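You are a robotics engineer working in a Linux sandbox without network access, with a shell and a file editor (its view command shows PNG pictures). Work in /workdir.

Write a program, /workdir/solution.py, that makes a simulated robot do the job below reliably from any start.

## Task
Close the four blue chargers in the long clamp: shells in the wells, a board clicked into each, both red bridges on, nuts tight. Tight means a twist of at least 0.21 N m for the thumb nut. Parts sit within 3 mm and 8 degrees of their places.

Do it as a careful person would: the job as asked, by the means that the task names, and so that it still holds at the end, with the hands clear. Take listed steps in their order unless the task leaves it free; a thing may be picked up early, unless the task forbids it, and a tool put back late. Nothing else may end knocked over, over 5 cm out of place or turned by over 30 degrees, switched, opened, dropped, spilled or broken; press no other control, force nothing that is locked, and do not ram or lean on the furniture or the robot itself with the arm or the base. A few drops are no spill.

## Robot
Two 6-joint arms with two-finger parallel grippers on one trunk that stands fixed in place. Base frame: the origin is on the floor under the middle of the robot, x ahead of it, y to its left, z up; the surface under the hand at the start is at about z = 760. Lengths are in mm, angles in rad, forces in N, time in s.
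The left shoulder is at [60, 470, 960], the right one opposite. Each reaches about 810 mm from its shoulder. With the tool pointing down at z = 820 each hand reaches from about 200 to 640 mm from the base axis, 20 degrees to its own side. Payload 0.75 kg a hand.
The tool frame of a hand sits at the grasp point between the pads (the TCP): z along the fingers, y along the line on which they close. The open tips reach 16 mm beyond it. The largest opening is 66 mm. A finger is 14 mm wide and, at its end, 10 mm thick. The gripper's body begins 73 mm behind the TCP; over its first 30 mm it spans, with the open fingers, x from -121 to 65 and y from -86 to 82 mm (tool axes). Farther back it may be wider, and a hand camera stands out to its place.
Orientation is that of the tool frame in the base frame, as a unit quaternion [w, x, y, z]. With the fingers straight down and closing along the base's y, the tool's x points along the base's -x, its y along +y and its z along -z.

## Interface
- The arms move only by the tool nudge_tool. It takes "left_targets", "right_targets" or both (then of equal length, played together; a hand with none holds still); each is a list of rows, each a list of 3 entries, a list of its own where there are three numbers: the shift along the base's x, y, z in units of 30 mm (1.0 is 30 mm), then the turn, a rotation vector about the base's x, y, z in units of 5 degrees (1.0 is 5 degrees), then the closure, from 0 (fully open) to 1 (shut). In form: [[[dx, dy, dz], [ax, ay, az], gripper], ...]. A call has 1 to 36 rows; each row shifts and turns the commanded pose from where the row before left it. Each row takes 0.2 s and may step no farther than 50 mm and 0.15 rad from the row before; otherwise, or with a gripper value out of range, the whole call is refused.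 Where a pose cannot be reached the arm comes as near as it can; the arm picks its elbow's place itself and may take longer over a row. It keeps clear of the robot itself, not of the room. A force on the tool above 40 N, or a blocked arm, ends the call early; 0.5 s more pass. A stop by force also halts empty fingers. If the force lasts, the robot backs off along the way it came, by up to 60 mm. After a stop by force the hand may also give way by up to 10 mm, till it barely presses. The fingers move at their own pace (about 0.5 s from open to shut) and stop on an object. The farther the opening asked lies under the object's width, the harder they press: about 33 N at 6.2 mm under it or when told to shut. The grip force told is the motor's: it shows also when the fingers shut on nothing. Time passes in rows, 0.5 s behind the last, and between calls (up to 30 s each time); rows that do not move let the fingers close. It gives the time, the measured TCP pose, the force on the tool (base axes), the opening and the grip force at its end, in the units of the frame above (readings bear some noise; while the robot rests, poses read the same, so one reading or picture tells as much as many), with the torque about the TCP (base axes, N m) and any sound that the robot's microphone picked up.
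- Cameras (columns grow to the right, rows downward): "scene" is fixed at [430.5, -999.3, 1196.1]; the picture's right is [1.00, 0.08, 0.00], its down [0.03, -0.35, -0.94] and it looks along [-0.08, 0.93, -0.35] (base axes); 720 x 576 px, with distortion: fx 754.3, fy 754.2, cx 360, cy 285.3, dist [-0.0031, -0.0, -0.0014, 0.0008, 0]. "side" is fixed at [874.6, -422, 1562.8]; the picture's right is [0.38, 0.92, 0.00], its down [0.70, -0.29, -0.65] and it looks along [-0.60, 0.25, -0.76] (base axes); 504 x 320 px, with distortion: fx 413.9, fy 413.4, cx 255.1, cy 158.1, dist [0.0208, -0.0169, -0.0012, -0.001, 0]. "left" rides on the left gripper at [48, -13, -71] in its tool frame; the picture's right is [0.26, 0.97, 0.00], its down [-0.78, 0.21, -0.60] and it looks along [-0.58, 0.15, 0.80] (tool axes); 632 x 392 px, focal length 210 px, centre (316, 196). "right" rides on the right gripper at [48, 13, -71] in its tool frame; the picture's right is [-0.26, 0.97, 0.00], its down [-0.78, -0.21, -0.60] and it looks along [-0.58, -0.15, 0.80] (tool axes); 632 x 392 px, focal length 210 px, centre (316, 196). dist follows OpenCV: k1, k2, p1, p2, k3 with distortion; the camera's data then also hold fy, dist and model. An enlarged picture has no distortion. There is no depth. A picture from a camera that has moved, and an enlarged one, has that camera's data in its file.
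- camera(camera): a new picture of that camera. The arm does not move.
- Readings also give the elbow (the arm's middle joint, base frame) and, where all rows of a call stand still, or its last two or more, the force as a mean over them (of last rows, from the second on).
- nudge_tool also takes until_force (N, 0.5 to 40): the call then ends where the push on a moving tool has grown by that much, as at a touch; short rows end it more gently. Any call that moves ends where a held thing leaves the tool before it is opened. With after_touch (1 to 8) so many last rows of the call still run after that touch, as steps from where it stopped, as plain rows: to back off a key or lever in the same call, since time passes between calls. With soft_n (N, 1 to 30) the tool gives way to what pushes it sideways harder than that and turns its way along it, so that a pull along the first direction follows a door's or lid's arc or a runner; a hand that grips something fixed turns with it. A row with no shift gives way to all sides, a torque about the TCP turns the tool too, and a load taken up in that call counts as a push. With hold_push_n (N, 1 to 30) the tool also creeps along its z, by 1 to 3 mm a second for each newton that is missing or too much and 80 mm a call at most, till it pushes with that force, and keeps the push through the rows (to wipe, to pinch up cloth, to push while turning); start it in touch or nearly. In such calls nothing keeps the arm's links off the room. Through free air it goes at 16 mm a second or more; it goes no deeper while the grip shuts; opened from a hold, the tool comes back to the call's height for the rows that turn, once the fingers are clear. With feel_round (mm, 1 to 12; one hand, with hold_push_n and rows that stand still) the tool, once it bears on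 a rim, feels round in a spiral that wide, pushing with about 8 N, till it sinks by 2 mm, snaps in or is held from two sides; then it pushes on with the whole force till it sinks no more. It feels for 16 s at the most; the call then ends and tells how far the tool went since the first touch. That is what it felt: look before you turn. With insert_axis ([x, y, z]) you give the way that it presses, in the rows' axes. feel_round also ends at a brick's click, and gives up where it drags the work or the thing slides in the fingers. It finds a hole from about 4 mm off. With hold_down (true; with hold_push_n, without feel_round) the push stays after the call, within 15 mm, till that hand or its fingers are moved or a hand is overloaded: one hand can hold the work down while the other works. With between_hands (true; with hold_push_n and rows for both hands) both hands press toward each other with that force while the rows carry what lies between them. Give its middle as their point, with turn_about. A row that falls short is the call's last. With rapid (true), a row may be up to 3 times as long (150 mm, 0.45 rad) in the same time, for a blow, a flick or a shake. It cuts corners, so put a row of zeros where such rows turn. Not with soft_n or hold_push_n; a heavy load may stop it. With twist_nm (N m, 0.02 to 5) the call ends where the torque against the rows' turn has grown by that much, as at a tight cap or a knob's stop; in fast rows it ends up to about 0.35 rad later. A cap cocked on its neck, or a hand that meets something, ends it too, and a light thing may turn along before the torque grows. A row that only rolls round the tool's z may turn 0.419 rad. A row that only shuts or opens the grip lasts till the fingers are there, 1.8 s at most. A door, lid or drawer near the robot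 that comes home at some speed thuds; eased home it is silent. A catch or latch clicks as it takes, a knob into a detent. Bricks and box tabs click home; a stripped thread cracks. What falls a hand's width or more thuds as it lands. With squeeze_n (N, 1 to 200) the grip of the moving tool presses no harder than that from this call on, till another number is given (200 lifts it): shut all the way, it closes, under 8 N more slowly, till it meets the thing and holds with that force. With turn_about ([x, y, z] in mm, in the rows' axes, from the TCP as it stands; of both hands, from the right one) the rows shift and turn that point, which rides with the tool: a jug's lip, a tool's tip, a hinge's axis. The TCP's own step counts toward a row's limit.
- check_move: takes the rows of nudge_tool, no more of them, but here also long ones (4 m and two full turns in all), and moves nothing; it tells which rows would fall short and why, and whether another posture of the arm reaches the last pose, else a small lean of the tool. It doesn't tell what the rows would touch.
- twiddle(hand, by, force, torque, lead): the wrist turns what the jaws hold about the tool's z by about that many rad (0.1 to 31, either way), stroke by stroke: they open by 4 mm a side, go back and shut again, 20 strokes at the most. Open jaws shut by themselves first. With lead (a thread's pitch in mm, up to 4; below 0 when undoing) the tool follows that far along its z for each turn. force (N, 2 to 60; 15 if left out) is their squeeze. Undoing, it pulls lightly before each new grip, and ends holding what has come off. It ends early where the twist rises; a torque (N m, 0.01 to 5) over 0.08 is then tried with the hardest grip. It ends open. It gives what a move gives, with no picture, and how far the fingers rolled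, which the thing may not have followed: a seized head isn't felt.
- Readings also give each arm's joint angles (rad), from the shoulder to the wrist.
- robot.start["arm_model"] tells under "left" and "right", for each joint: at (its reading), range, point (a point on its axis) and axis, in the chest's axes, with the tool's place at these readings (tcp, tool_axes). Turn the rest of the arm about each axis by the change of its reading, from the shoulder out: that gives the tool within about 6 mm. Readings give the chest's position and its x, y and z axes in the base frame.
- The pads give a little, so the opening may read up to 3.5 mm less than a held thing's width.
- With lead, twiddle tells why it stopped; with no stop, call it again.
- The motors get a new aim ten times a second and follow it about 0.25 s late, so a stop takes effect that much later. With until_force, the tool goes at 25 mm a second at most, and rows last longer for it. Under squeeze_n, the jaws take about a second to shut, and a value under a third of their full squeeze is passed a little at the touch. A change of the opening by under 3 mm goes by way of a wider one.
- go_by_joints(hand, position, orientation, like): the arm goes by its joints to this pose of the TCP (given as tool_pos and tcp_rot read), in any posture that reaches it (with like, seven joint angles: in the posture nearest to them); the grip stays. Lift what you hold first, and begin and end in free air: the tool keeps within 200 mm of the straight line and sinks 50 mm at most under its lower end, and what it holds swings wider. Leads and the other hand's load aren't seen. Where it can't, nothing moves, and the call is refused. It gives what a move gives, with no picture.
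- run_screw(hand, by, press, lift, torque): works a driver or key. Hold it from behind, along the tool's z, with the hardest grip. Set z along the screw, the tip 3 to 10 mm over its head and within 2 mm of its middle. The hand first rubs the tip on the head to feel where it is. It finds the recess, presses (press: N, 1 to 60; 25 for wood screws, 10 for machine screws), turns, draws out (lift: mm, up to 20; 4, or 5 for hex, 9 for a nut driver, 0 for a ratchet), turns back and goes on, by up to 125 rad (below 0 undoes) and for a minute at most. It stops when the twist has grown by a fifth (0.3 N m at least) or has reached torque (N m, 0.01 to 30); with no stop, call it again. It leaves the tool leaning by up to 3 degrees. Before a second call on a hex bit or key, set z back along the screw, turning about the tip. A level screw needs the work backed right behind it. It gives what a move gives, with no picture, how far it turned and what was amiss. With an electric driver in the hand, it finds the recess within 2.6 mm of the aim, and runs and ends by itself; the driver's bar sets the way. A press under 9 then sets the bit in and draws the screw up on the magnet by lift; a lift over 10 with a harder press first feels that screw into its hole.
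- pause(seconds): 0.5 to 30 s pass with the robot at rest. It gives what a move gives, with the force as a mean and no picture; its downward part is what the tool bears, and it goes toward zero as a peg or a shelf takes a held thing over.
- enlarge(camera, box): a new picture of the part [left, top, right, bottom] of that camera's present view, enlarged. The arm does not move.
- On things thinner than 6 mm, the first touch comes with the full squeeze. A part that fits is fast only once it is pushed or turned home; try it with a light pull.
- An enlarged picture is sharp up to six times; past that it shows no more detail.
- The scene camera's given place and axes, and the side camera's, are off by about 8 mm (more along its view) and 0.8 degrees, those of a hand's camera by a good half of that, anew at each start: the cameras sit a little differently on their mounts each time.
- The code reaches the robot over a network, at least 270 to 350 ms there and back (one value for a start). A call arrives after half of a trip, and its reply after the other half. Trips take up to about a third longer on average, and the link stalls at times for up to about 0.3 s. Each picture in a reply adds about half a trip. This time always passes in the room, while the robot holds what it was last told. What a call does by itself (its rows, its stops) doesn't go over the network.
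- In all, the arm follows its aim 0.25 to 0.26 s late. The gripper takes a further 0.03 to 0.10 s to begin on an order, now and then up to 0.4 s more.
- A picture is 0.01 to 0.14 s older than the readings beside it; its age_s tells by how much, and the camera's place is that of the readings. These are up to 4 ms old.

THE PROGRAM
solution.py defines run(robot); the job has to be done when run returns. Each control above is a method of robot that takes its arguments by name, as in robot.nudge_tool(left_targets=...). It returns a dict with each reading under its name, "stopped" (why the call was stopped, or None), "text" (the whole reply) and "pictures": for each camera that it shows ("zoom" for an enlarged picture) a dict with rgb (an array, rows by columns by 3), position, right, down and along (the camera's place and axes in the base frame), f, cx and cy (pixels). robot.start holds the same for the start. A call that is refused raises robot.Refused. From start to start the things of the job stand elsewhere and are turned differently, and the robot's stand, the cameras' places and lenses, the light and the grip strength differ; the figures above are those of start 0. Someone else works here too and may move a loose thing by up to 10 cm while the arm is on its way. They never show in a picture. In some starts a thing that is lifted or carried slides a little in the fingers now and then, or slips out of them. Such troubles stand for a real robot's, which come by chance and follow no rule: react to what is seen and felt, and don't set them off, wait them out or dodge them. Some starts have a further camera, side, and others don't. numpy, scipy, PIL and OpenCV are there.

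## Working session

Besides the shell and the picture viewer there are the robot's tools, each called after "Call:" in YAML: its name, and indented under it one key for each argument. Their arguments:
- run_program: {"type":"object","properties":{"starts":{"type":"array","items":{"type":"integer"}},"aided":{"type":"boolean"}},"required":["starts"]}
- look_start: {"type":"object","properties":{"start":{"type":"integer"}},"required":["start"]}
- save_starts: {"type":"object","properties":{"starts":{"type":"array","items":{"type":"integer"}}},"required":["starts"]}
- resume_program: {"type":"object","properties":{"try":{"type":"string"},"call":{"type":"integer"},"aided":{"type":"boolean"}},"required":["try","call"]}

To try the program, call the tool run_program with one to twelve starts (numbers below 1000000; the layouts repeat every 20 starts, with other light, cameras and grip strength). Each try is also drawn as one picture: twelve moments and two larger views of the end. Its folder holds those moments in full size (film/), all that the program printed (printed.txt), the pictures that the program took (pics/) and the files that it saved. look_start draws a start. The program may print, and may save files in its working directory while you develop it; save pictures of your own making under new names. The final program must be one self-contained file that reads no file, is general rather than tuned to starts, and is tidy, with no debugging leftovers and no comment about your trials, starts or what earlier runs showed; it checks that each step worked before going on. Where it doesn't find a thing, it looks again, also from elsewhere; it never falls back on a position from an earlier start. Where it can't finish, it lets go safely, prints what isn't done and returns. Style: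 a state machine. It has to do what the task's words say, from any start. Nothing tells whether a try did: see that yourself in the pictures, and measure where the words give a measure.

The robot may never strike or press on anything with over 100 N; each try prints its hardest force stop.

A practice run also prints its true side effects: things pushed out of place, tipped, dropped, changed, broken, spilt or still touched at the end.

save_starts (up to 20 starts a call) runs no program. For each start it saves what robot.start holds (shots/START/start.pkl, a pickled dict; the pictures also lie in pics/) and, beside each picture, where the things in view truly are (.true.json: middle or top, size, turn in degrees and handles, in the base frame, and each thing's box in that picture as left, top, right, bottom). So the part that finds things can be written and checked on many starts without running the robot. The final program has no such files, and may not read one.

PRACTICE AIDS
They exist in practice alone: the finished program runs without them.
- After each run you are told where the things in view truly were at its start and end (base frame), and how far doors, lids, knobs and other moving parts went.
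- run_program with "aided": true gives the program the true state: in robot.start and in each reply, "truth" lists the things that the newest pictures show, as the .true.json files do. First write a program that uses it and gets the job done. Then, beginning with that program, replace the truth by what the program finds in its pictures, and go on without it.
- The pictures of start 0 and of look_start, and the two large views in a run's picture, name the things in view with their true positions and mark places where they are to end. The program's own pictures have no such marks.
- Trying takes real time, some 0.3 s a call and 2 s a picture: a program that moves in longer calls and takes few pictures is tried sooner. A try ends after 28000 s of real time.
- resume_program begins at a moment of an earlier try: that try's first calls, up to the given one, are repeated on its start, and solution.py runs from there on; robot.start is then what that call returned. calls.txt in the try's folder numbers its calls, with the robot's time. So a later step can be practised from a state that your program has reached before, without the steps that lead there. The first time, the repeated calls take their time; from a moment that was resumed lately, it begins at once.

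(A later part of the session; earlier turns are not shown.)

Call:
run_program:
  starts: [1001,1002,1006,1008,1009,1012,1014,1018,1003,1004,1007,1016]

```text
start 1001: the program ran to its end; ended at 2646 s after 1492 calls; force stops 0; side effects: none; picture: runs/039_start1001/film.png
truly, at the start (base frame, mm): blue shell middle [383.0, 200.0, 793.0], turned -98.0 degrees; blue shell middle [375.0, 141.0, 793.0], turned -98.0 degrees; blue shell middle [366.0, 81.0, 793.0], turned -98.0 degrees; blue shell middle [357.0, 22.0, 793.0], turned -98.0 degrees; red bridge middle [243.0, 211.0, 767.0], turned 94.0 degrees; red bridge middle [325.0, -285.0, 767.0], turned -99.0 degrees; tested board middle [330.0, 208.0, 791.0], turned -98.0 degrees; tested board middle [321.0, 149.0, 791.0], turned -98.0 degrees; tested board middle [313.0, 89.0, 791.0], turned -98.0 degrees; tested board middle [304.0, 30.0, 791.0], turned -98.0 degrees; thumb nut middle [235.0, -54.0, 768.0], turned -98.0 degrees; thumb nut middle [260.0, -115.0, 768.0], turned 85.0 degrees; grey kit tray middle [344.0, 115.0, 774.0], turned -98.0 degrees; test button middle [544.0, 172.0, 787.0], slid to -0.0 (shut 0.0, open 3.0); tester power button middle [544.0, 125.0, 787.0], slid to -0.0 (shut 0.0, open 3.0); usb test plug middle [503.0, 75.0, 764.0], turned -90.0 degrees
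truly, at the end (base frame, mm): blue shell middle [411.0, -330.0, 792.0], turned -91.0 degrees; blue shell middle [411.0, -260.0, 792.0], turned -89.0 degrees; blue shell middle [410.0, -201.0, 792.0], turned -90.0 degrees; blue shell middle [411.0, -128.0, 792.0], turned -90.0 degrees; red bridge middle [410.0, -295.0, 831.0], turned 90.0 degrees; red bridge middle [411.0, -164.0, 831.0], turned -90.0 degrees; tested board middle [410.0, -330.0, 804.0], turned -90.0 degrees; tested board middle [411.0, -260.0, 804.0], turned -88.0 degrees; tested board middle [410.0, -201.0, 804.0], turned -90.0 degrees; tested board middle [411.0, -128.0, 804.0], turned -89.0 degrees; thumb nut middle [410.0, -165.0, 847.0], turned 129.0 degrees; thumb nut middle [410.0, -295.0, 847.0], turned -52.0 degrees; grey kit tray middle [346.0, 114.0, 774.0], turned -98.0 degrees; screw tub middle [490.0, 550.0, 888.0], turned -90.0 degrees; test button middle [544.0, 172.0, 787.0], slid to -0.0 (shut 0.0, open 3.0); tester power button middle [544.0, 125.0, 787.0], slid to -0.0 (shut 0.0, open 3.0)
truly, parts that move: test button slides from 0 (shut) to 3 (open) mm: -0 at the start, -0 to -0 on the way, -0 at the end; tester power button slides from 0 (shut) to 3 (open) mm: -0 at the start, -0 to -0 on the way, -0 at the end
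[1492] Done: the four chargers are closed in the clamp and both nuts are tight.
real time 3734 calls 1492 pics 102

start 1002: the program ran to its end; ended at 1937 s after 1071 calls; force stops 0; side effects: none; picture: runs/039_start1002/film.png
truly, at the start (base frame, mm): blue shell middle [487.0, 192.0, 793.0], turned -96.0 degrees; blue shell middle [480.0, 133.0, 793.0], turned -96.0 degrees; blue shell middle [474.0, 73.0, 793.0], turned -96.0 degrees; blue shell middle [468.0, 13.0, 793.0], turned -96.0 degrees; red bridge middle [324.0, 134.0, 767.0], turned -115.0 degrees; red bridge middle [337.0, -71.0, 767.0], turned 100.0 degrees; tested board middle [433.0, 198.0, 791.0], turned -96.0 degrees; tested board middle [427.0, 138.0, 791.0], turned -96.0 degrees; tested board middle [420.0, 79.0, 791.0], turned -96.0 degrees; tested board middle [414.0, 19.0, 791.0], turned -96.0 degrees; thumb nut middle [377.0, -201.0, 768.0], turned -53.0 degrees; thumb nut middle [511.0, -71.0, 768.0], turned 13.0 degrees; grey kit tray middle [450.0, 106.0, 774.0], turned -96.0 degrees; fitted charger board middle [617.0, -14.0, 770.0], turned -105.0 degrees; fitted charger board middle [641.0, -116.0, 770.0], turned -50.0 degrees; usb test plug middle [553.0, 75.0, 764.0], turned -90.0 degrees
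truly, at the end (base frame, mm): blue shell middle [460.0, -333.0, 792.0], turned -90.0 degrees; blue shell middle [461.0, -259.0, 792.0], turned -90.0 degrees; blue shell middle [461.0, -201.0, 792.0], turned -91.0 degrees; blue shell middle [461.0, -127.0, 792.0], turned -90.0 degrees; red bridge middle [461.0, -294.0, 831.0], turned -90.0 degrees; red bridge middle [461.0, -164.0, 831.0], turned 89.0 degrees; tested board middle [460.0, -333.0, 804.0], turned -92.0 degrees; tested board middle [461.0, -259.0, 804.0], turned -90.0 degrees; tested board middle [461.0, -201.0, 804.0], turned -90.0 degrees; tested board middle [461.0, -127.0, 804.0], turned -90.0 degrees; thumb nut middle [460.0, -165.0, 847.0], turned 116.0 degrees; thumb nut middle [460.0, -295.0, 847.0], turned -80.0 degrees; grey kit tray middle [449.0, 106.0, 774.0], turned -96.0 degrees; screw tub middle [540.0, 550.0, 888.0], turned -90.0 degrees; test button middle [594.0, 172.0, 787.0], slid to -0.0 (shut 0.0, open 3.0)
truly, parts that move: test button slides from 0 (shut) to 3 (open) mm: -0 at the start, -0 to -0 on the way, -0 at the end; tester power button slides from 0 (shut) to 3 (open) mm: -0 at the start, -0 to -0 on the way, -0 at the end
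[1071] Done: the four chargers are closed in the clamp and both nuts are tight.
real time 3263 calls 1071 pics 94

start 1006: the program ran to its end; ended at 2014 s after 1089 calls; force stops 0; side effects: none; picture: runs/039_start1006/film.png
truly, at the start (base frame, mm): blue shell middle [532.0, 70.0, 793.0], turned -95.0 degrees; blue shell middle [527.0, 11.0, 793.0], turned -95.0 degrees; blue shell middle [522.0, -49.0, 793.0], turned -95.0 degrees; blue shell middle [517.0, -109.0, 793.0], turned -95.0 degrees; red bridge middle [391.0, 133.0, 767.0], turned 86.0 degrees; red bridge middle [372.0, -27.0, 767.0], turned -87.0 degrees; tested board middle [478.0, 75.0, 791.0], turned -95.0 degrees; tested board middle [473.0, 15.0, 791.0], turned -95.0 degrees; tested board middle [468.0, -45.0, 791.0], turned -95.0 degrees; tested board middle [463.0, -104.0, 791.0], turned -95.0 degrees; thumb nut middle [432.0, -288.0, 768.0], turned -21.0 degrees; thumb nut middle [371.0, -297.0, 768.0], turned -163.0 degrees; grey kit tray middle [497.0, -17.0, 774.0], turned -95.0 degrees; fitted charger board middle [691.0, -216.0, 770.0], turned -50.0 degrees; charger middle [700.0, -208.0, 770.0], turned -50.0 degrees; closing jig middle [730.0, -330.0, 781.0], turned -90.0 degrees
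truly, at the end (base frame, mm): blue shell middle [511.0, -431.0, 792.0], turned -91.0 degrees; blue shell middle [510.0, -360.0, 792.0], turned -90.0 degrees; blue shell middle [510.0, -301.0, 792.0], turned -90.0 degrees; blue shell middle [511.0, -229.0, 792.0], turned -90.0 degrees; red bridge middle [511.0, -394.0, 831.0], turned 89.0 degrees; red bridge middle [510.0, -265.0, 831.0], turned -92.0 degrees; tested board middle [511.0, -431.0, 804.0], turned -91.0 degrees; tested board middle [510.0, -360.0, 804.0], turned -90.0 degrees; tested board middle [510.0, -301.0, 804.0], turned -92.0 degrees; tested board middle [511.0, -229.0, 804.0], turned -94.0 degrees; thumb nut middle [510.0, -265.0, 847.0], turned -170.0 degrees; thumb nut middle [510.0, -395.0, 847.0], turned 30.0 degrees
truly, parts that move: tester power button slides from 0 (shut) to 3 (open) mm: -0 at the start, -0 to -0 on the way, -0 at the end; test button slides from 0 (shut) to 3 (open) mm: -0 at the start, -0 to -0 on the way, -0 at the end
[1089] Done: the four chargers are closed in the clamp and both nuts are tight.
real time 3019 calls 1089 pics 103

start 1008: the program ran to its end; ended at 1521 s after 821 calls; force stops 0; side effects: none; picture: runs/039_start1008/film.png
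truly, at the start (base frame, mm): blue shell middle [364.0, 72.0, 793.0], turned -102.0 degrees; blue shell middle [352.0, 13.0, 793.0], turned -102.0 degrees; blue shell middle [340.0, -46.0, 793.0], turned -102.0 degrees; blue shell middle [328.0, -105.0, 793.0], turned -102.0 degrees; red bridge middle [365.0, 189.0, 767.0], turned -24.0 degrees; red bridge middle [501.0, -126.0, 767.0], turned 83.0 degrees; tested board middle [312.0, 82.0, 791.0], turned -101.0 degrees; tested board middle [300.0, 24.0, 791.0], turned -102.0 degrees; tested board middle [287.0, -35.0, 791.0], turned -102.0 degrees; tested board middle [275.0, -94.0, 791.0], turned -102.0 degrees; thumb nut middle [293.0, -226.0, 768.0], turned 105.0 degrees; thumb nut middle [322.0, -390.0, 768.0], turned 15.0 degrees; grey kit tray middle [320.0, -11.0, 774.0], turned -102.0 degrees; fitted charger board middle [591.0, -166.0, 770.0], turned -50.0 degrees; charger middle [600.0, -158.0, 770.0], turned -50.0 degrees; fitted charger board middle [567.0, -64.0, 770.0], turned -105.0 degrees
truly, at the end (base frame, mm): blue shell middle [410.0, -380.0, 792.0], turned -89.0 degrees; blue shell middle [411.0, -309.0, 792.0], turned -91.0 degrees; blue shell middle [410.0, -251.0, 792.0], turned -91.0 degrees; blue shell middle [410.0, -179.0, 792.0], turned -91.0 degrees; red bridge middle [409.0, -346.0, 831.0], turned -90.0 degrees; red bridge middle [410.0, -215.0, 831.0], turned 90.0 degrees; tested board middle [410.0, -380.0, 804.0], turned -90.0 degrees; tested board middle [411.0, -309.0, 804.0], turned -90.0 degrees; tested board middle [410.0, -252.0, 804.0], turned -92.0 degrees; tested board middle [410.0, -179.0, 804.0], turned -91.0 degrees; thumb nut middle [410.0, -345.0, 847.0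], turned -86.0 degrees; thumb nut middle [410.0, -215.0, 847.0], turned -117.0 degrees; screw tub middle [490.0, 500.0, 888.0], turned -90.0 degrees; test button middle [544.0, 122.0, 787.0], slid to -0.0 (shut 0.0, open 3.0); grey kit tray middle [321.0, -7.0, 774.0], turned -102.0 degrees
truly, parts that move: tester power button slides from 0 (shut) to 3 (open) mm: -0 at the start, -0 to -0 on the way, -0 at the end; test button slides from 0 (shut) to 3 (open) mm: -0 at the start, -0 to -0 on the way, -0 at the end
[821] Done: the four chargers are closed in the clamp and both nuts are tight.
real time 2501 calls 821 pics 74

start 1009: the program ran to its end; ended at 2694 s after 1522 calls; force stops 1, the hardest at 40 N; side effects: none; picture: runs/039_start1009/film.png
truly, at the start (base frame, mm): blue shell middle [477.0, 245.0, 793.0], turned -90.0 degrees; blue shell middle [477.0, 185.0, 793.0], turned -90.0 degrees; blue shell middle [477.0, 125.0, 793.0], turned -90.0 degrees; blue shell middle [478.0, 65.0, 793.0], turned -90.0 degrees; red bridge middle [445.0, 350.0, 767.0], turned -29.0 degrees; red bridge middle [337.0, 266.0, 767.0], turned -124.0 degrees; tested board middle [423.0, 245.0, 791.0], turned -89.0 degrees; tested board middle [423.0, 185.0, 791.0], turned -89.0 degrees; tested board middle [424.0, 125.0, 791.0], turned -89.0 degrees; tested board middle [424.0, 65.0, 791.0], turned -89.0 degrees; thumb nut middle [297.0, -64.0, 768.0], turned -81.0 degrees; thumb nut middle [377.0, -208.0, 768.0], turned -40.0 degrees; grey kit tray middle [450.0, 155.0, 774.0], turned -90.0 degrees; test button middle [594.0, 222.0, 787.0], slid to -0.0 (shut 0.0, open 3.0); tester power button middle [594.0, 175.0, 787.0],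 slid to -0.0 (shut 0.0, open 3.0); usb test plug middle [553.0, 125.0, 764.0], turned -90.0 degrees
truly, at the end (base frame, mm): blue shell middle [461.0, -78.0, 792.0], turned -91.0 degrees; blue shell middle [460.0, -280.0, 792.0], turned -90.0 degrees; blue shell middle [461.0, -207.0, 792.0], turned -90.0 degrees; blue shell middle [461.0, -149.0, 792.0], turned -91.0 degrees; red bridge middle [461.0, -245.0, 831.0], turned -91.0 degrees; red bridge middle [461.0, -115.0, 831.0], turned -90.0 degrees; tested board middle [460.0, -280.0, 804.0], turned -92.0 degrees; tested board middle [461.0, -207.0, 804.0], turned -89.0 degrees; tested board middle [461.0, -149.0, 804.0], turned -89.0 degrees; tested board middle [461.0, -78.0, 804.0], turned -89.0 degrees; thumb nut middle [460.0, -115.0, 847.0], turned 138.0 degrees; thumb nut middle [460.0, -245.0, 847.0], turned 120.0 degrees; grey kit tray middle [457.0, 152.0, 774.0], turned -86.0 degrees; test button middle [594.0, 222.0, 787.0], slid to -0.0 (shut 0.0, open 3.0); screw tub middle [540.0, 600.0, 888.0], turned -90.0 degrees; tester power button middle [594.0, 175.0, 787.0], slid to -0.0 (shut 0.0, open 3.0)
truly, parts that move: test button slides from 0 (shut) to 3 (open) mm: -0 at the start, -0 to -0 on the way, -0 at the end; tester power button slides from 0 (shut) to 3 (open) mm: -0 at the start, -0 to -0 on the way, -0 at the end
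[1522] Done: the four chargers are closed in the clamp and both nuts are tight.
real time 4212 calls 1522 pics 110

start 1012: the program ran to its end; ended at 1854 s after 1090 calls; force stops 0; side effects: none; picture: runs/039_start1012/film.png
truly, at the start (base frame, mm): blue shell middle [472.0, 80.0, 793.0], turned -90.0 degrees; blue shell middle [472.0, 20.0, 793.0], turned -90.0 degrees; blue shell middle [472.0, -40.0, 793.0], turned -90.0 degrees; blue shell middle [472.0, -100.0, 793.0], turned -90.0 degrees; red bridge middle [331.0, -9.0, 767.0], turned 129.0 degrees; red bridge middle [340.0, -194.0, 767.0], turned 157.0 degrees; tested board middle [418.0, 80.0, 791.0], turned -90.0 degrees; tested board middle [418.0, 20.0, 791.0], turned -90.0 degrees; tested board middle [418.0, -40.0, 791.0], turned -90.0 degrees; tested board middle [418.0, -100.0, 791.0], turned -90.0 degrees; thumb nut middle [302.0, -388.0, 768.0], turned 41.0 degrees; thumb nut middle [364.0, -403.0, 768.0], turned -41.0 degrees; grey kit tray middle [445.0, -10.0, 774.0], turned -90.0 degrees; usb test plug middle [553.0, -25.0, 764.0], turned -90.0 degrees; test button middle [594.0, 72.0, 787.0], slid to -0.0 (shut 0.0, open 3.0); tester power button middle [594.0, 25.0, 787.0], slid to -0.0 (shut 0.0, open 3.0)
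truly, at the end (base frame, mm): blue shell middle [461.0, -432.0, 792.0], turned -90.0 degrees; blue shell middle [461.0, -360.0, 792.0], turned -90.0 degrees; blue shell middle [461.0, -303.0, 792.0], turned -90.0 degrees; blue shell middle [461.0, -230.0, 792.0], turned -90.0 degrees; red bridge middle [461.0, -265.0, 831.0], turned 89.0 degrees; red bridge middle [461.0, -394.0, 831.0], turned 89.0 degrees; tested board middle [461.0, -432.0, 804.0], turned -91.0 degrees; tested board middle [461.0, -360.0, 804.0], turned -91.0 degrees; tested board middle [461.0, -303.0, 804.0], turned -89.0 degrees; tested board middle [461.0, -230.0, 804.0], turned -90.0 degrees; thumb nut middle [460.0, -265.0, 847.0], turned -108.0 degrees; thumb nut middle [460.0, -395.0, 847.0], turned 140.0 degrees
truly, parts that move: test button slides from 0 (shut) to 3 (open) mm: -0 at the start, -0 to -0 on the way, -0 at the end; tester power button slides from 0 (shut) to 3 (open) mm: -0 at the start, -0 to -0 on the way, -0 at the end
[1090] Done: the four chargers are closed in the clamp and both nuts are tight.
real time 2922 calls 1090 pics 89

start 1014: the program ran to its end; ended at 1979 s after 1079 calls; force stops 0; side effects: none; picture: runs/039_start1014/film.png
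truly, at the start (base frame, mm): blue shell middle [440.0, 134.0, 793.0], turned -90.0 degrees; blue shell middle [441.0, 74.0, 793.0], turned -90.0 degrees; blue shell middle [441.0, 14.0, 793.0], turned -90.0 degrees; blue shell middle [441.0, -46.0, 793.0], turned -90.0 degrees; red bridge middle [349.0, 261.0, 767.0], turned 179.0 degrees; red bridge middle [297.0, -271.0, 767.0], turned 179.0 degrees; tested board middle [386.0, 133.0, 791.0], turned -89.0 degrees; tested board middle [387.0, 73.0, 791.0], turned -89.0 degrees; tested board middle [387.0, 13.0, 791.0], turned -89.0 degrees; tested board middle [387.0, -47.0, 791.0], turned -89.0 degrees; thumb nut middle [405.0, -115.0, 771.0], turned -126.0 degrees; thumb nut middle [311.0, -329.0, 768.0], turned -151.0 degrees; grey kit tray middle [414.0, 43.0, 774.0], turned -90.0 degrees; test button middle [544.0, 122.0, 787.0], slid to -0.0 (shut 0.0, open 3.0); tester power button middle [544.0, 75.0, 787.0], slid to -0.0 (shut 0.0, open 3.0); usb test plug middle [503.0, 25.0, 764.0], turned -90.0 degrees
truly, at the end (base frame, mm): blue shell middle [411.0, -382.0, 792.0], turned -90.0 degrees; blue shell middle [411.0, -311.0, 792.0], turned -90.0 degrees; blue shell middle [410.0, -252.0, 792.0], turned -90.0 degrees; blue shell middle [411.0, -179.0, 792.0], turned -90.0 degrees; red bridge middle [411.0, -344.0, 831.0], turned 90.0 degrees; red bridge middle [411.0, -215.0, 831.0], turned 89.0 degrees; tested board middle [411.0, -382.0, 804.0], turned -91.0 degrees; tested board middle [411.0, -311.0, 804.0], turned -88.0 degrees; tested board middle [410.0, -252.0, 804.0], turned -89.0 degrees; tested board middle [411.0, -179.0, 804.0], turned -90.0 degrees; thumb nut middle [410.0, -345.0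, 847.0], turned 72.0 degrees; thumb nut middle [410.0, -215.0, 847.0], turned 71.0 degrees; grey kit tray middle [413.0, 43.0, 774.0], turned -89.0 degrees; test button middle [544.0, 122.0, 787.0], slid to -0.0 (shut 0.0, open 3.0)
truly, parts that move: test button slides from 0 (shut) to 3 (open) mm: -0 at the start, -0 to -0 on the way, -0 at the end; tester power button slides from 0 (shut) to 3 (open) mm: -0 at the start, -0 to -0 on the way, -0 at the end
[1079] Done: the four chargers are closed in the clamp and both nuts are tight.
real time 2984 calls 1079 pics 96

start 1018: the program ran to its end; ended at 1701 s after 923 calls; force stops 0; side effects: none; picture: runs/039_start1018/film.png
truly, at the start (base frame, mm): blue shell middle [417.0, 150.0, 793.0], turned -87.0 degrees; blue shell middle [420.0, 91.0, 793.0], turned -87.0 degrees; blue shell middle [423.0, 31.0, 793.0], turned -87.0 degrees; blue shell middle [426.0, -29.0, 793.0], turned -87.0 degrees; red bridge middle [272.0, 100.0, 767.0], turned 116.0 degrees; red bridge middle [258.0, -128.0, 767.0], turned -111.0 degrees; tested board middle [363.0, 148.0, 791.0], turned -87.0 degrees; tested board middle [366.0, 88.0, 791.0], turned -87.0 degrees; tested board middle [369.0, 28.0, 791.0], turned -87.0 degrees; tested board middle [372.0, -32.0, 791.0], turned -87.0 degrees; thumb nut middle [320.0, -158.0, 768.0], turned 15.0 degrees; thumb nut middle [260.0, -329.0, 768.0], turned -71.0 degrees; grey kit tray middle [394.0, 59.0, 774.0], turned -87.0 degrees; test button middle [544.0, 122.0, 787.0], slid to -0.0 (shut 0.0, open 3.0); tester power button middle [544.0, 75.0, 787.0], slid to -0.0 (shut 0.0, open 3.0); usb test plug middle [503.0, 25.0, 764.0], turned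 -90.0 degrees
truly, at the end (base frame, mm): blue shell middle [410.0, -382.0, 792.0], turned -90.0 degrees; blue shell middle [410.0, -311.0, 792.0], turned -90.0 degrees; blue shell middle [410.0, -251.0, 792.0], turned -90.0 degrees; blue shell middle [411.0, -180.0, 792.0], turned -90.0 degrees; red bridge middle [411.0, -345.0, 831.0], turned 90.0 degrees; red bridge middle [411.0, -214.0, 831.0], turned 90.0 degrees; tested board middle [410.0, -382.0, 804.0], turned -90.0 degrees; tested board middle [410.0, -311.0, 804.0], turned -88.0 degrees; tested board middle [410.0, -251.0, 804.0], turned -89.0 degrees; tested board middle [411.0, -180.0, 804.0], turned -90.0 degrees; thumb nut middle [410.0, -215.0, 847.0], turned -135.0 degrees; thumb nut middle [410.0, -345.0, 847.0], turned 132.0 degrees; grey kit tray middle [394.0, 60.0, 774.0], turned -88.0 degrees; test button middle [544.0, 122.0, 787.0], slid to -0.0 (shut 0.0, open 3.0)
truly, parts that move: test button slides from 0 (shut) to 3 (open) mm: -0 at the start, -0 to -0 on the way, -0 at the end; tester power button slides from 0 (shut) to 3 (open) mm: -0 at the start, -0 to -0 on the way, -0 at the end
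[923] Done: the four chargers are closed in the clamp and both nuts are tight.
real time 3017 calls 923 pics 79

start 1003: the program ran to its end; ended at 1370 s after 741 calls; force stops 0; side effects: none; picture: runs/039_start1003/film.png
truly, at the start (base frame, mm): blue shell middle [404.0, 7.0, 793.0], turned -103.0 degrees; blue shell middle [391.0, -51.0, 793.0], turned -103.0 degrees; blue shell middle [378.0, -110.0, 793.0], turned -103.0 degrees; blue shell middle [365.0, -168.0, 793.0], turned -103.0 degrees; red bridge middle [354.0, 136.0, 767.0], turned -32.0 degrees; red bridge middle [351.0, -371.0, 767.0], turned 82.0 degrees; tested board middle [352.0, 19.0, 791.0], turned -102.0 degrees; tested board middle [339.0, -39.0, 791.0], turned -102.0 degrees; tested board middle [326.0, -98.0, 791.0], turned -102.0 degrees; tested board middle [312.0, -157.0, 791.0], turned -102.0 degrees; thumb nut middle [480.0, -133.0, 768.0], turned 25.0 degrees; thumb nut middle [467.0, -233.0, 768.0], turned 178.0 degrees; grey kit tray middle [358.0, -75.0, 774.0], turned -103.0 degrees; test button middle [544.0, 22.0, 787.0], slid to -0.0 (shut 0.0, open 3.0); tester power button middle [544.0, -25.0, 787.0], slid to -0.0 (shut 0.0, open 3.0); usb test plug middle [503.0, -75.0, 764.0], turned -90.0 degrees
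truly, at the end (base frame, mm): blue shell middle [410.0, -482.0, 792.0], turned -90.0 degrees; blue shell middle [410.0, -411.0, 792.0], turned -90.0 degrees; blue shell middle [410.0, -352.0, 792.0], turned -91.0 degrees; blue shell middle [411.0, -279.0, 792.0], turned -90.0 degrees; red bridge middle [411.0, -315.0, 831.0], turned -90.0 degrees; red bridge middle [410.0, -446.0, 831.0], turned -90.0 degrees; tested board middle [410.0, -482.0, 804.0], turned -88.0 degrees; tested board middle [410.0, -411.0, 804.0], turned -91.0 degrees; tested board middle [410.0, -352.0, 804.0], turned -93.0 degrees; tested board middle [411.0, -279.0, 804.0], turned -90.0 degrees; thumb nut middle [410.0, -445.0, 847.0], turned -136.0 degrees; thumb nut middle [410.0, -315.0, 847.0], turned 61.0 degrees; screw tub middle [490.0, 400.0, 888.0], turned -90.0 degrees
truly, parts that move: test button slides from 0 (shut) to 3 (open) mm: -0 at the start, -0 to -0 on the way, -0 at the end; tester power button slides from 0 (shut) to 3 (open) mm: -0 at the start, -0 to -0 on the way, -0 at the end
[741] Done: the four chargers are closed in the clamp and both nuts are tight.
real time 2255 calls 741 pics 71

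start 1004: the program ran to its end; ended at 1696 s after 903 calls; force stops 0; side effects: none; picture: runs/039_start1004/film.png
truly, at the start (base frame, mm): blue shell middle [472.0, 130.0, 793.0], turned -90.0 degrees; blue shell middle [472.0, 70.0, 793.0], turned -90.0 degrees; blue shell middle [472.0, 10.0, 793.0], turned -90.0 degrees; blue shell middle [472.0, -50.0, 793.0], turned -90.0 degrees; red bridge middle [317.0, 66.0, 767.0], turned -81.0 degrees; red bridge middle [349.0, -181.0, 767.0], turned -98.0 degrees; tested board middle [418.0, 130.0, 791.0], turned -90.0 degrees; tested board middle [418.0, 70.0, 791.0], turned -90.0 degrees; tested board middle [418.0, 10.0, 791.0], turned -90.0 degrees; tested board middle [418.0, -50.0, 791.0], turned -90.0 degrees; thumb nut middle [563.0, -124.0, 768.0], turned -166.0 degrees; thumb nut middle [375.0, -412.0, 768.0], turned 173.0 degrees; grey kit tray middle [445.0, 40.0, 774.0], turned -90.0 degrees; usb test plug middle [553.0, 25.0, 764.0], turned -90.0 degrees; fitted charger board middle [617.0, -64.0, 770.0], turned -105.0 degrees; test button middle [594.0, 122.0, 787.0], slid to -0.0 (shut 0.0, open 3.0)
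truly, at the end (base frame, mm): blue shell middle [460.0, -382.0, 792.0], turned -90.0 degrees; blue shell middle [461.0, -309.0, 792.0], turned -90.0 degrees; blue shell middle [461.0, -251.0, 792.0], turned -91.0 degrees; blue shell middle [461.0, -178.0, 792.0], turned -91.0 degrees; red bridge middle [461.0, -345.0, 831.0], turned -90.0 degrees; red bridge middle [461.0, -215.0, 831.0], turned -90.0 degrees; tested board middle [460.0, -382.0, 804.0], turned -88.0 degrees; tested board middle [461.0, -309.0, 804.0], turned -90.0 degrees; tested board middle [461.0, -251.0, 804.0], turned -92.0 degrees; tested board middle [461.0, -178.0, 804.0], turned -91.0 degrees; thumb nut middle [460.0, -345.0, 847.0], turned 100.0 degrees; thumb nut middle [460.0, -215.0, 847.0], turned 15.0 degrees; screw tub middle [540.0, 500.0, 888.0], turned -90.0 degrees; grey kit tray middle [444.0, 40.0, 774.0], turned -89.0 degrees
truly, parts that move: test button slides from 0 (shut) to 3 (open) mm: -0 at the start, -0 to -0 on the way, -0 at the end; tester power button slides from 0 (shut) to 3 (open) mm: -0 at the start, -0 to -0 on the way, -0 at the end
[903] Done: the four chargers are closed in the clamp and both nuts are tight.
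real time 2965 calls 903 pics 85

start 1007: the program ran to its end; ended at 2669 s after 1493 calls; force stops 0; side effects: none; picture: runs/039_start1007/film.png
truly, at the start (base frame, mm): blue shell middle [472.0, 230.0, 793.0], turned -90.0 degrees; blue shell middle [472.0, 170.0, 793.0], turned -90.0 degrees; blue shell middle [472.0, 110.0, 793.0], turned -90.0 degrees; blue shell middle [472.0, 50.0, 793.0], turned -90.0 degrees; red bridge middle [355.0, 53.0, 767.0], turned -97.0 degrees; red bridge middle [351.0, -132.0, 767.0], turned -83.0 degrees; tested board middle [418.0, 230.0, 791.0], turned -90.0 degrees; tested board middle [418.0, 170.0, 791.0], turned -90.0 degrees; tested board middle [418.0, 110.0, 791.0], turned -90.0 degrees; tested board middle [418.0, 50.0, 791.0], turned -90.0 degrees; thumb nut middle [534.0, -51.0, 768.0], turned 81.0 degrees; thumb nut middle [390.0, -235.0, 768.0], turned -94.0 degrees; grey kit tray middle [445.0, 140.0, 774.0], turned -90.0 degrees; tester power button middle [594.0, 175.0, 787.0], slid to -0.0 (shut 0.0, open 3.0); usb test plug middle [553.0, 125.0, 764.0], turned -90.0 degrees; test button middle [594.0, 222.0, 787.0], slid to -0.0 (shut 0.0, open 3.0)
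truly, at the end (base frame, mm): blue shell middle [460.0, -280.0, 792.0], turned -89.0 degrees; blue shell middle [461.0, -207.0, 792.0], turned -90.0 degrees; blue shell middle [461.0, -77.0, 792.0], turned -90.0 degrees; blue shell middle [461.0, -149.0, 792.0], turned -90.0 degrees; red bridge middle [461.0, -244.0, 831.0], turned -91.0 degrees; red bridge middle [461.0, -114.0, 831.0], turned -90.0 degrees; tested board middle [460.0, -280.0, 804.0], turned -89.0 degrees; tested board middle [461.0, -207.0, 804.0], turned -90.0 degrees; tested board middle [461.0, -149.0, 804.0], turned -90.0 degrees; tested board middle [461.0, -77.0, 804.0], turned -90.0 degrees; thumb nut middle [460.0, -245.0, 847.0], turned 10.0 degrees; thumb nut middle [460.0, -115.0, 847.0], turned 136.0 degrees; grey kit tray middle [447.0, 135.0, 774.0], turned -88.0 degrees; screw tub middle [540.0, 600.0, 888.0], turned -90.0 degrees; test button middle [594.0, 222.0, 787.0], slid to -0.0 (shut 0.0, open 3.0)
truly, parts that move: tester power button slides from 0 (shut) to 3 (open) mm: -0 at the start, -0 to -0 on the way, -0 at the end; test button slides from 0 (shut) to 3 (open) mm: -0 at the start, -0 to -0 on the way, -0 at the end
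[1493] Done: the four chargers are closed in the clamp and both nuts are tight.
real time 3867 calls 1493 pics 125

start 1016: the program ran to its end; ended at 2367 s after 1366 calls; force stops 0; side effects: none; picture: runs/039_start1016/film.png
truly, at the start (base frame, mm): blue shell middle [436.0, 102.0, 793.0], turned -92.0 degrees; blue shell middle [434.0, 42.0, 793.0], turned -92.0 degrees; blue shell middle [432.0, -18.0, 793.0], turned -92.0 degrees; blue shell middle [430.0, -78.0, 793.0], turned -92.0 degrees; red bridge middle [283.0, -53.0, 767.0], turned -136.0 degrees; red bridge middle [322.0, -158.0, 767.0], turned -165.0 degrees; tested board middle [382.0, 104.0, 791.0], turned -92.0 degrees; tested board middle [380.0, 44.0, 791.0], turned -92.0 degrees; tested board middle [378.0, -16.0, 791.0], turned -92.0 degrees; tested board middle [376.0, -76.0, 791.0], turned -92.0 degrees; thumb nut middle [270.0, -230.0, 768.0], turned -104.0 degrees; thumb nut middle [460.0, -271.0, 768.0], turned 122.0 degrees; grey kit tray middle [406.0, 13.0, 774.0], turned -92.0 degrees; fitted charger board middle [567.0, -114.0, 770.0], turned -105.0 degrees; charger middle [578.0, -117.0, 770.0], turned -105.0 degrees; usb test plug middle [503.0, -25.0, 764.0], turned -90.0 degrees
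truly, at the end (base frame, mm): blue shell middle [410.0, -430.0, 792.0], turned -90.0 degrees; blue shell middle [411.0, -358.0, 792.0], turned -90.0 degrees; blue shell middle [410.0, -300.0, 792.0], turned -90.0 degrees; blue shell middle [411.0, -228.0, 792.0], turned -90.0 degrees; red bridge middle [411.0, -265.0, 831.0], turned -90.0 degrees; red bridge middle [410.0, -396.0, 831.0], turned -90.0 degrees; tested board middle [410.0, -430.0, 804.0], turned -89.0 degrees; tested board middle [411.0, -358.0, 804.0], turned -90.0 degrees; tested board middle [410.0, -300.0, 804.0], turned -90.0 degrees; tested board middle [411.0, -228.0, 804.0], turned -93.0 degrees; thumb nut middle [410.0, -265.0, 847.0], turned 110.0 degrees; thumb nut middle [410.0, -395.0, 847.0], turned 54.0 degrees; grey kit tray middle [406.0, 12.0, 774.0], turned -91.0 degrees
truly, parts that move: tester power button slides from 0 (shut) to 3 (open) mm: -0 at the start, -0 to -0 on the way, -0 at the end; test button slides from 0 (shut) to 3 (open) mm: -0 at the start, -0 to -0 on the way, -0 at the end
[1366] Done: the four chargers are closed in the clamp and both nuts are tight.
real time 3448 calls 1366 pics 96
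```

```bash
cd /workdir; cat src/*.py > old/final_039.py; for r in runs/039*; do echo "$(basename $r) shell:$(grep -c 'shell stopped' $r/trace.txt) board:$(grep -c 'board stopped' $r/trace.txt) pops:$(grep -c 'popped' $r/trace.txt) sank:$(grep -c 'sank' $r/trace.txt) twists: $(grep -o 'twist 0\.[1-9][0-9]*' $r/trace.txt | tr '\n' ' ')"; done; grep Trouble runs/039*/trace.txt | grep -v -E 'stopped [0-9]+ mm|sank' | cut -c1-200; grep -h "heard" runs/039*/trace.txt | awk '{$1="";print}' | sort | uniq -c; grep -B8 -A6 "was stopped" runs/039_start1009/trace.txt | cut -c1-250
```

```text
039_start1001 shell:1 board:1 pops:8 sank:0 twists: twist 0.241 twist 0.251 
039_start1002 shell:0 board:4 pops:1 sank:0 twists: twist 0.250 twist 0.251 
039_start1003 shell:2 board:0 pops:0 sank:0 twists: twist 0.251 twist 0.250 
039_start1004 shell:0 board:0 pops:0 sank:1 twists: twist 0.268 twist 0.258 
039_start1006 shell:0 board:0 pops:3 sank:1 twists: twist 0.237 twist 0.261 
039_start1007 shell:3 board:2 pops:3 sank:6 twists: twist 0.264 twist 0.255 
039_start1008 shell:0 board:1 pops:0 sank:1 twists: twist 0.250 twist 0.251 
039_start1009 shell:1 board:9 pops:4 sank:0 twists: twist 0.251 twist 0.245 
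039_start1012 shell:2 board:1 pops:3 sank:1 twists: twist 0.254 twist 0.252 
039_start1014 shell:1 board:0 pops:3 sank:0 twists: twist 0.240 twist 0.255 
039_start1016 shell:0 board:4 pops:7 sank:0 twists: twist 0.245 twist 0.253 twist 0.253 twist 0.238 
039_start1018 shell:2 board:0 pops:0 sank:0 twists: twist 0.256 twist 0.251 
runs/039_start1004/trace.txt:[634] Trouble: the nut is not where it was.
runs/039_start1006/trace.txt:[510] Trouble: the bridge is not where it was.
runs/039_start1006/trace.txt:[562] Trouble: the bridge is not where it was.
runs/039_start1006/trace.txt:[608] Trouble: the nut is not where it was.
runs/039_start1006/trace.txt:[617] Trouble: the nut is not where it was.
runs/039_start1007/trace.txt:[61] Trouble: the shell is not where it was.
runs/039_start1007/trace.txt:[846] Trouble: the bridge is not where it was.
runs/039_start1007/trace.txt:[893] Trouble: the bridge is not where it was.
runs/039_start1007/trace.txt:[1147] Trouble: the nut is not where it was.
runs/039_start1007/trace.txt:[1157] Trouble: the nut is not where it was.
runs/039_start1007/trace.txt:[1171] Trouble: the fingers met something over the nut.
runs/039_start1008/trace.txt:[635] Trouble: the nut is not yet tight.
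runs/039_start1009/trace.txt:[268] Trouble: the left arm was stopped: stopped in row 1 (left hand): the force on the tool passed its limit at 40 N (the readings are from after the stop); the commanded
runs/039_start1012/trace.txt:[578] Trouble: the bridge is not where it was.
runs/039_start1014/trace.txt:[496] Trouble: the bridge is not where it was.
runs/039_start1014/trace.txt:[949] Trouble: the nut lies askew in the fingers.
     32  heard pop
[225]    lower n14 met=True [0.1 -0.4 z25.1 F3] [-0.5 0.3 z23.1 F3] [-1.3 -0.2 z19.7 F3] [-1.4 -0.0 z17.0 F3] [-0.0 0.2 z13.2 F2] [0.1 0.7 z11.2 F3] [0.3 0.9 z11.0 F11]
[231]    confirm p27 shell True s1.00/46 moved (0.3 0.0 0.9 -0.0 0.1 0.1) at (0.7 -100.1 26.9) 
[231] == 3 shell left cost 40 tilt 36 along -1 from (473 244 822) to clamp (0 101 26)
[234]    confirm p28 shell True s0.94/46 moved (0.0 -0.1 -0.4 0.0 -0.0 0.2) at (27.0 89.9 32.6) 
[242]    lower n8 met=False [-0.4 -0.8 z20.9 F2] [-0.5 -0.3 z15.0 F2] [-0.6 -0.2 z10.6 F2] [-0.4 0.4 z7.3 F2] [-0.3 0.3 z4.7 F2] [-0.3 0.4 z2.1 F3] [-0.9 0.4 z-1.9 F2]
[249]    zoom (-0.1 -0.0 1.0 0.7 0.3 -0.0)
[249]    load p30 True s0.89/46 slid (0.4 -0.0 2.2 0.0 0.4 -0.1) w19.8 
[267]    lower n18 met=True [0.5 -1.1 z21.4 F2] [0.5 -0.4 z17.6 F3] [0.5 -0.9 z15.6 F1] [0.3 -0.3 z12.0 F2] [0.5 -0.6 z11.2 F4] [0.6 -1.2 z11.1 F6] [0.7 -1.2 z11.1 F10]
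[268] Trouble: the left arm was stopped: stopped in row 1 (left hand): the force on the tool passed its limit at 40 N (the readings are from after the stop); the commanded pose is now the measured one.
[272] == 3 shell right cost 6 tilt 0 along 0 from (455 -82 822) to clamp (0 101 26)
[275]    confirm p31 shell True s1.00/46 moved (0.4 -0.1 0.1 0.1 0.0 0.0) at (0.9 100.0 26.1) 
[282]    lower n7 met=False [-2.3 -3.6 z21.9 F3] [-1.5 -2.6 z15.6 F3] [-0.5 -1.5 z11.4 F3] [0.7 -0.0 z9.3 F2] [0.9 0.4 z6.1 F3] [-0.9 -0.4 z0.9 F2] [-1.1 -0.5 z0.5 F1]
[290]    zoom (0.3 0.3 0.9 -0.2 -0.1 0.3)
[290]    load p33 True s0.99/55 slid (0.9 0.6 0.9 -0.7 -0.0 0.3) w19.4 
[304]    lower n14 met=True [-0.3 -0.3 z26.0 F2] [0.2 0.3 z23.9 F2] [-0.3 -0.7 z19.8 F1] [-0.1 -0.5 z16.3 F2] [-0.0 1.7 z15.3 F1] [-0.1 1.1 z11.7 F2] [0.7 1.1 z10.8 F12]
```

View /workdir/runs/039_start1009/film.png

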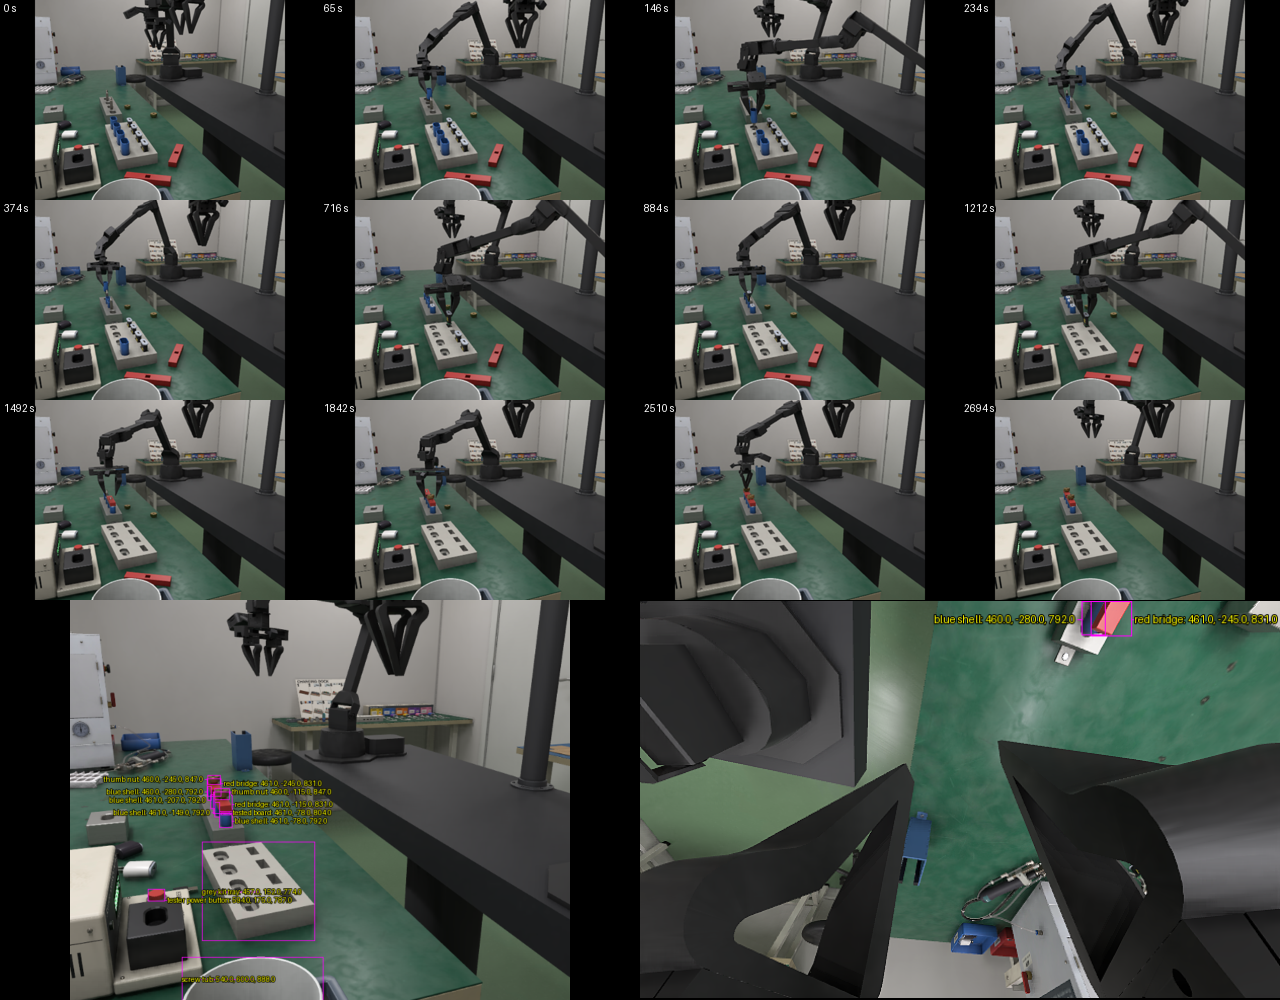

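```bash
cd /workdir; f(){ grep -v -E "^\[[0-9]+\]    (lower|zoom|rolls)" runs/039_start$1/trace.txt | awk -v a=$2 -v b=$3 '{n=substr($1,2)+0; if(n>=a&&n<=b)print}' | cut -c1-170; echo; }; f 1006 495 640; f 1007 40 75; f 1007 835 905; f 1007 1135 1190
```

```text
[504]    confirm p54 board True s0.94/64 moved (-0.4 0.2 -0.2 -0.0 0.3 -0.8) at (0.7 -100.5 28.8) 
[504] == 8 bridge right cost 0 tilt 0 along 0 from (379 -6 774) to clamp (0 65 43)
[506]    confirm p55 bridge False s0.50/100 moved (0.0 0.0 0.0 -0.0 -0.0 -0.0) at (379.1 -6.0 774.3) 
[508]    confirm p56 bridge False s0.51/100 moved (0.0 0.0 0.0 -0.0 -0.0 -0.0) at (379.1 -6.0 774.3) 
[510]    confirm p57 bridge False s0.58/91 moved (0.0 0.0 0.0 -0.0 -0.0 -0.0) at (379.1 -6.0 774.3) 
[510] Trouble: the bridge is not where it was.
[513] == 8 bridge right cost 0 tilt 0 along 0 from (377 -32 775) to clamp (0 65 43)
[515]    confirm p58 bridge True s1.00/100 moved (-0.2 -0.0 0.1 0.3 0.1 -0.0) at (377.1 -31.9 775.5) 
[529]    load p59 True s0.95/94 slid (0.1 -0.2 -0.9 -0.3 0.0 -0.2) w21.6 
[556]    confirm p60 bridge True s1.00/94 moved (-0.1 0.1 -0.5 -0.4 -0.7 0.2) at (-0.3 65.8 42.5) 
[556] == 9 bridge right cost 48 tilt 40 along -20 from (387 155 774) to clamp (0 -65 43)
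[558]    confirm p61 bridge False s0.49/84 moved (-0.0 -0.0 0.0 -0.0 -0.0 0.0) at (387.3 155.1 774.5) 
[560]    confirm p62 bridge False s0.47/77 moved (-0.0 -0.0 0.0 -0.0 -0.0 0.0) at (387.3 155.1 774.5) 
[562]    confirm p63 bridge False s0.48/88 moved (-0.0 -0.0 0.0 -0.0 -0.0 0.0) at (387.3 155.1 774.5) 
[562] Trouble: the bridge is not where it was.
[565] == 9 bridge right cost 36 tilt 36 along -5 from (397 127 775) to clamp (0 -65 43)
[567]    confirm p64 bridge True s1.00/100 moved (-0.0 -0.2 0.1 -0.0 0.1 -0.1) at (396.8 127.0 775.3) 
[582]    load p65 True s0.78/96 slid (-0.1 0.4 -1.2 -0.3 0.0 0.4) w21.4 
[602]    confirm p66 bridge True s0.97/96 moved (-0.0 0.2 -1.0 0.6 -1.0 -0.4) at (0.7 -64.8 42.0) 
[602] == 10 nut right cost 0 tilt 0 along 0 from (374 -302 776) to clamp (0 65 59)
[604]    confirm p67 nut False s0.01/52 moved (0.0 0.0 0.0 0.0 0.0 0.0) at (373.5 -302.4 776.1) 
[606]    confirm p68 nut False s0.02/52 moved (0.0 0.0 0.0 0.0 0.0 0.0) at (373.5 -302.4 776.1) 
[608]    confirm p69 nut False s0.02/52 moved (0.0 0.0 0.0 0.0 0.0 0.0) at (373.5 -302.4 776.1) 
[608] Trouble: the nut is not where it was.
[611] == 10 nut right cost 0 tilt 0 along 0 from (396 -268 776) to clamp (0 65 59)
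[613]    confirm p70 nut False s0.00/52 moved (-0.0 0.0 0.0 0.0 0.0 -0.0) at (395.8 -268.3 776.0) 
[615]    confirm p71 nut False s0.00/52 moved (-0.0 0.0 0.0 0.0 0.0 -0.0) at (395.8 -268.3 776.0) 
[617]    confirm p72 nut False s0.00/52 moved (-0.0 0.0 0.0 0.0 0.0 -0.0) at (395.8 -268.3 776.0) 
[617] Trouble: the nut is not where it was.
[620] == 10 nut right cost 0 tilt 0 along 0 from (435 -295 776) to clamp (0 65 59)
[622]    confirm p73 nut True s1.00/52 moved (-0.1 0.2 -0.1 -0.3 1.8 -0.0) at (434.9 -294.3 776.0) 
[638]    load p74 True s0.78/52 slid (0.1 0.5 -0.6 0.7 0.0 -0.0) w26.8 

[58]    confirm p12 shell True s1.00/46 moved (0.0 0.4 -1.3 0.0 -0.3 0.1) at (0.6 30.7 24.7) 
[58] == 1 shell left cost 49 tilt 0 along 0 from (462 119 822) to tray (27 -90 33)
[61]    confirm p13 shell True s1.00/34 moved (-0.2 0.4 -0.4 -0.1 -0.0 -1.2) at (26.8 -29.6 32.6) 
[61] Trouble: the shell is not where it was.
[65] == 1 shell left cost 48 tilt 8 along -0 from (484 163 822) to tray (27 -90 33)
[67]    confirm p14 shell True s1.00/46 moved (-0.4 0.4 -0.8 -0.3 -0.1 0.1) at (26.6 30.4 32.2) 

[840]    confirm p72 board True s0.94/64 moved (-0.7 0.2 0.5 -0.3 0.2 0.5) at (0.6 -99.2 29.5) 
[840] == 8 bridge right cost 8 tilt 0 along 15 from (316 -71 774) to clamp (0 65 43)
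[842]    confirm p73 bridge False s0.00/85 moved (-0.0 -0.0 0.0 -0.0 0.0 -0.0) at (315.5 -70.8 774.0) 
[844]    confirm p74 bridge False s0.01/99 moved (-0.0 -0.0 0.0 -0.0 0.0 -0.0) at (315.5 -70.8 774.0) 
[846]    confirm p75 bridge False s0.01/99 moved (-0.0 -0.0 0.0 -0.0 0.0 -0.0) at (315.5 -70.8 774.0) 
[846] Trouble: the bridge is not where it was.
[849] == 8 bridge right cost 0 tilt 0 along 0 from (345 -126 775) to clamp (0 65 43)
[851]    confirm p76 bridge True s1.00/70 moved (10.8 -10.7 0.5 0.3 -0.1 -3.0) at (357.0 -135.4 775.2) 
[863]    load p77 True s0.99/89 slid (0.3 -1.7 -1.2 0.6 0.0 -0.2) w21.6 
[887]    confirm p78 bridge True s0.98/93 moved (-0.1 0.3 -0.6 -0.4 -0.5 0.1) at (0.7 66.0 42.4) 
[887] == 9 bridge right cost 12 tilt 12 along -2 from (349 83 774) to clamp (0 -65 43)
[889]    confirm p79 bridge False s0.06/100 moved (-0.0 0.0 0.0 0.0 0.0 -0.0) at (348.8 82.7 774.2) 
[891]    confirm p80 bridge False s0.06/96 moved (-0.0 0.0 0.0 0.0 0.0 -0.0) at (348.8 82.7 774.2) 
[893]    confirm p81 bridge False s0.07/100 moved (-0.0 0.0 0.0 0.0 0.0 -0.0) at (348.8 82.7 774.2) 
[893] Trouble: the bridge is not where it was.
[896] == 9 bridge right cost 10 tilt 4 along -1 from (366 49 775) to clamp (0 -65 43)
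[898]    confirm p82 bridge True s1.00/100 moved (0.4 0.2 -0.1 0.2 0.1 0.2) at (366.4 48.7 774.7) 

[1141]    confirm p98 nut True s1.00/52 moved (-0.3 0.6 0.1 0.1 0.2 -0.0) at (-0.0 65.4 58.7) notray
[1141] == 11 nut right cost 0 tilt 0 along 0 from (343 -165 776) to clamp (0 -65 59)
[1143]    confirm p99 nut False s0.00/52 moved (0.0 -0.0 0.0 -0.0 0.0 0.0) at (342.8 -164.8 776.0) notray
[1145]    confirm p100 nut False s0.00/52 moved (0.0 -0.0 0.0 -0.0 0.0 0.0) at (342.8 -164.8 776.0) notray
[1147]    confirm p101 nut False s0.01/52 moved (0.0 -0.0 0.0 -0.0 0.0 0.0) at (342.8 -164.8 776.0) notray
[1147] Trouble: the nut is not where it was.
[1150] == 11 nut right cost 50 tilt 16 along -2 from (525 -41 776) to None (310 -180 776)
[1153]    confirm p102 nut False s0.14/51 moved (0.0 0.0 0.0 0.0 -0.0 0.0) at (525.5 -40.8 776.0) notray
[1155]    confirm p103 nut False s0.15/52 moved (0.0 0.0 0.0 0.0 -0.0 0.0) at (525.5 -40.8 776.0) notray
[1157]    confirm p104 nut False s0.19/52 moved (0.0 0.0 0.0 0.0 -0.0 0.0) at (525.5 -40.8 776.0) notray
[1157] Trouble: the nut is not where it was.
[1160] == 11 nut right cost 54 tilt 20 along -3 from (543 -59 776) to None (310 -180 776)
[1162]    confirm p105 nut True s1.00/52 moved (-0.2 -0.4 -0.2 -0.7 -1.6 0.0) at (542.4 -59.2 775.7) notray
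[1171] Trouble: the fingers met something over the nut.
[1176] == 11 nut right cost 53 tilt 16 along -2 from (542 -59 776) to None (310 -180 776)
[1178]    confirm p106 nut True s1.00/52 moved (0.0 0.1 -0.2 -0.2 0.6 0.0) at (542.5 -59.1 775.5) notray
```

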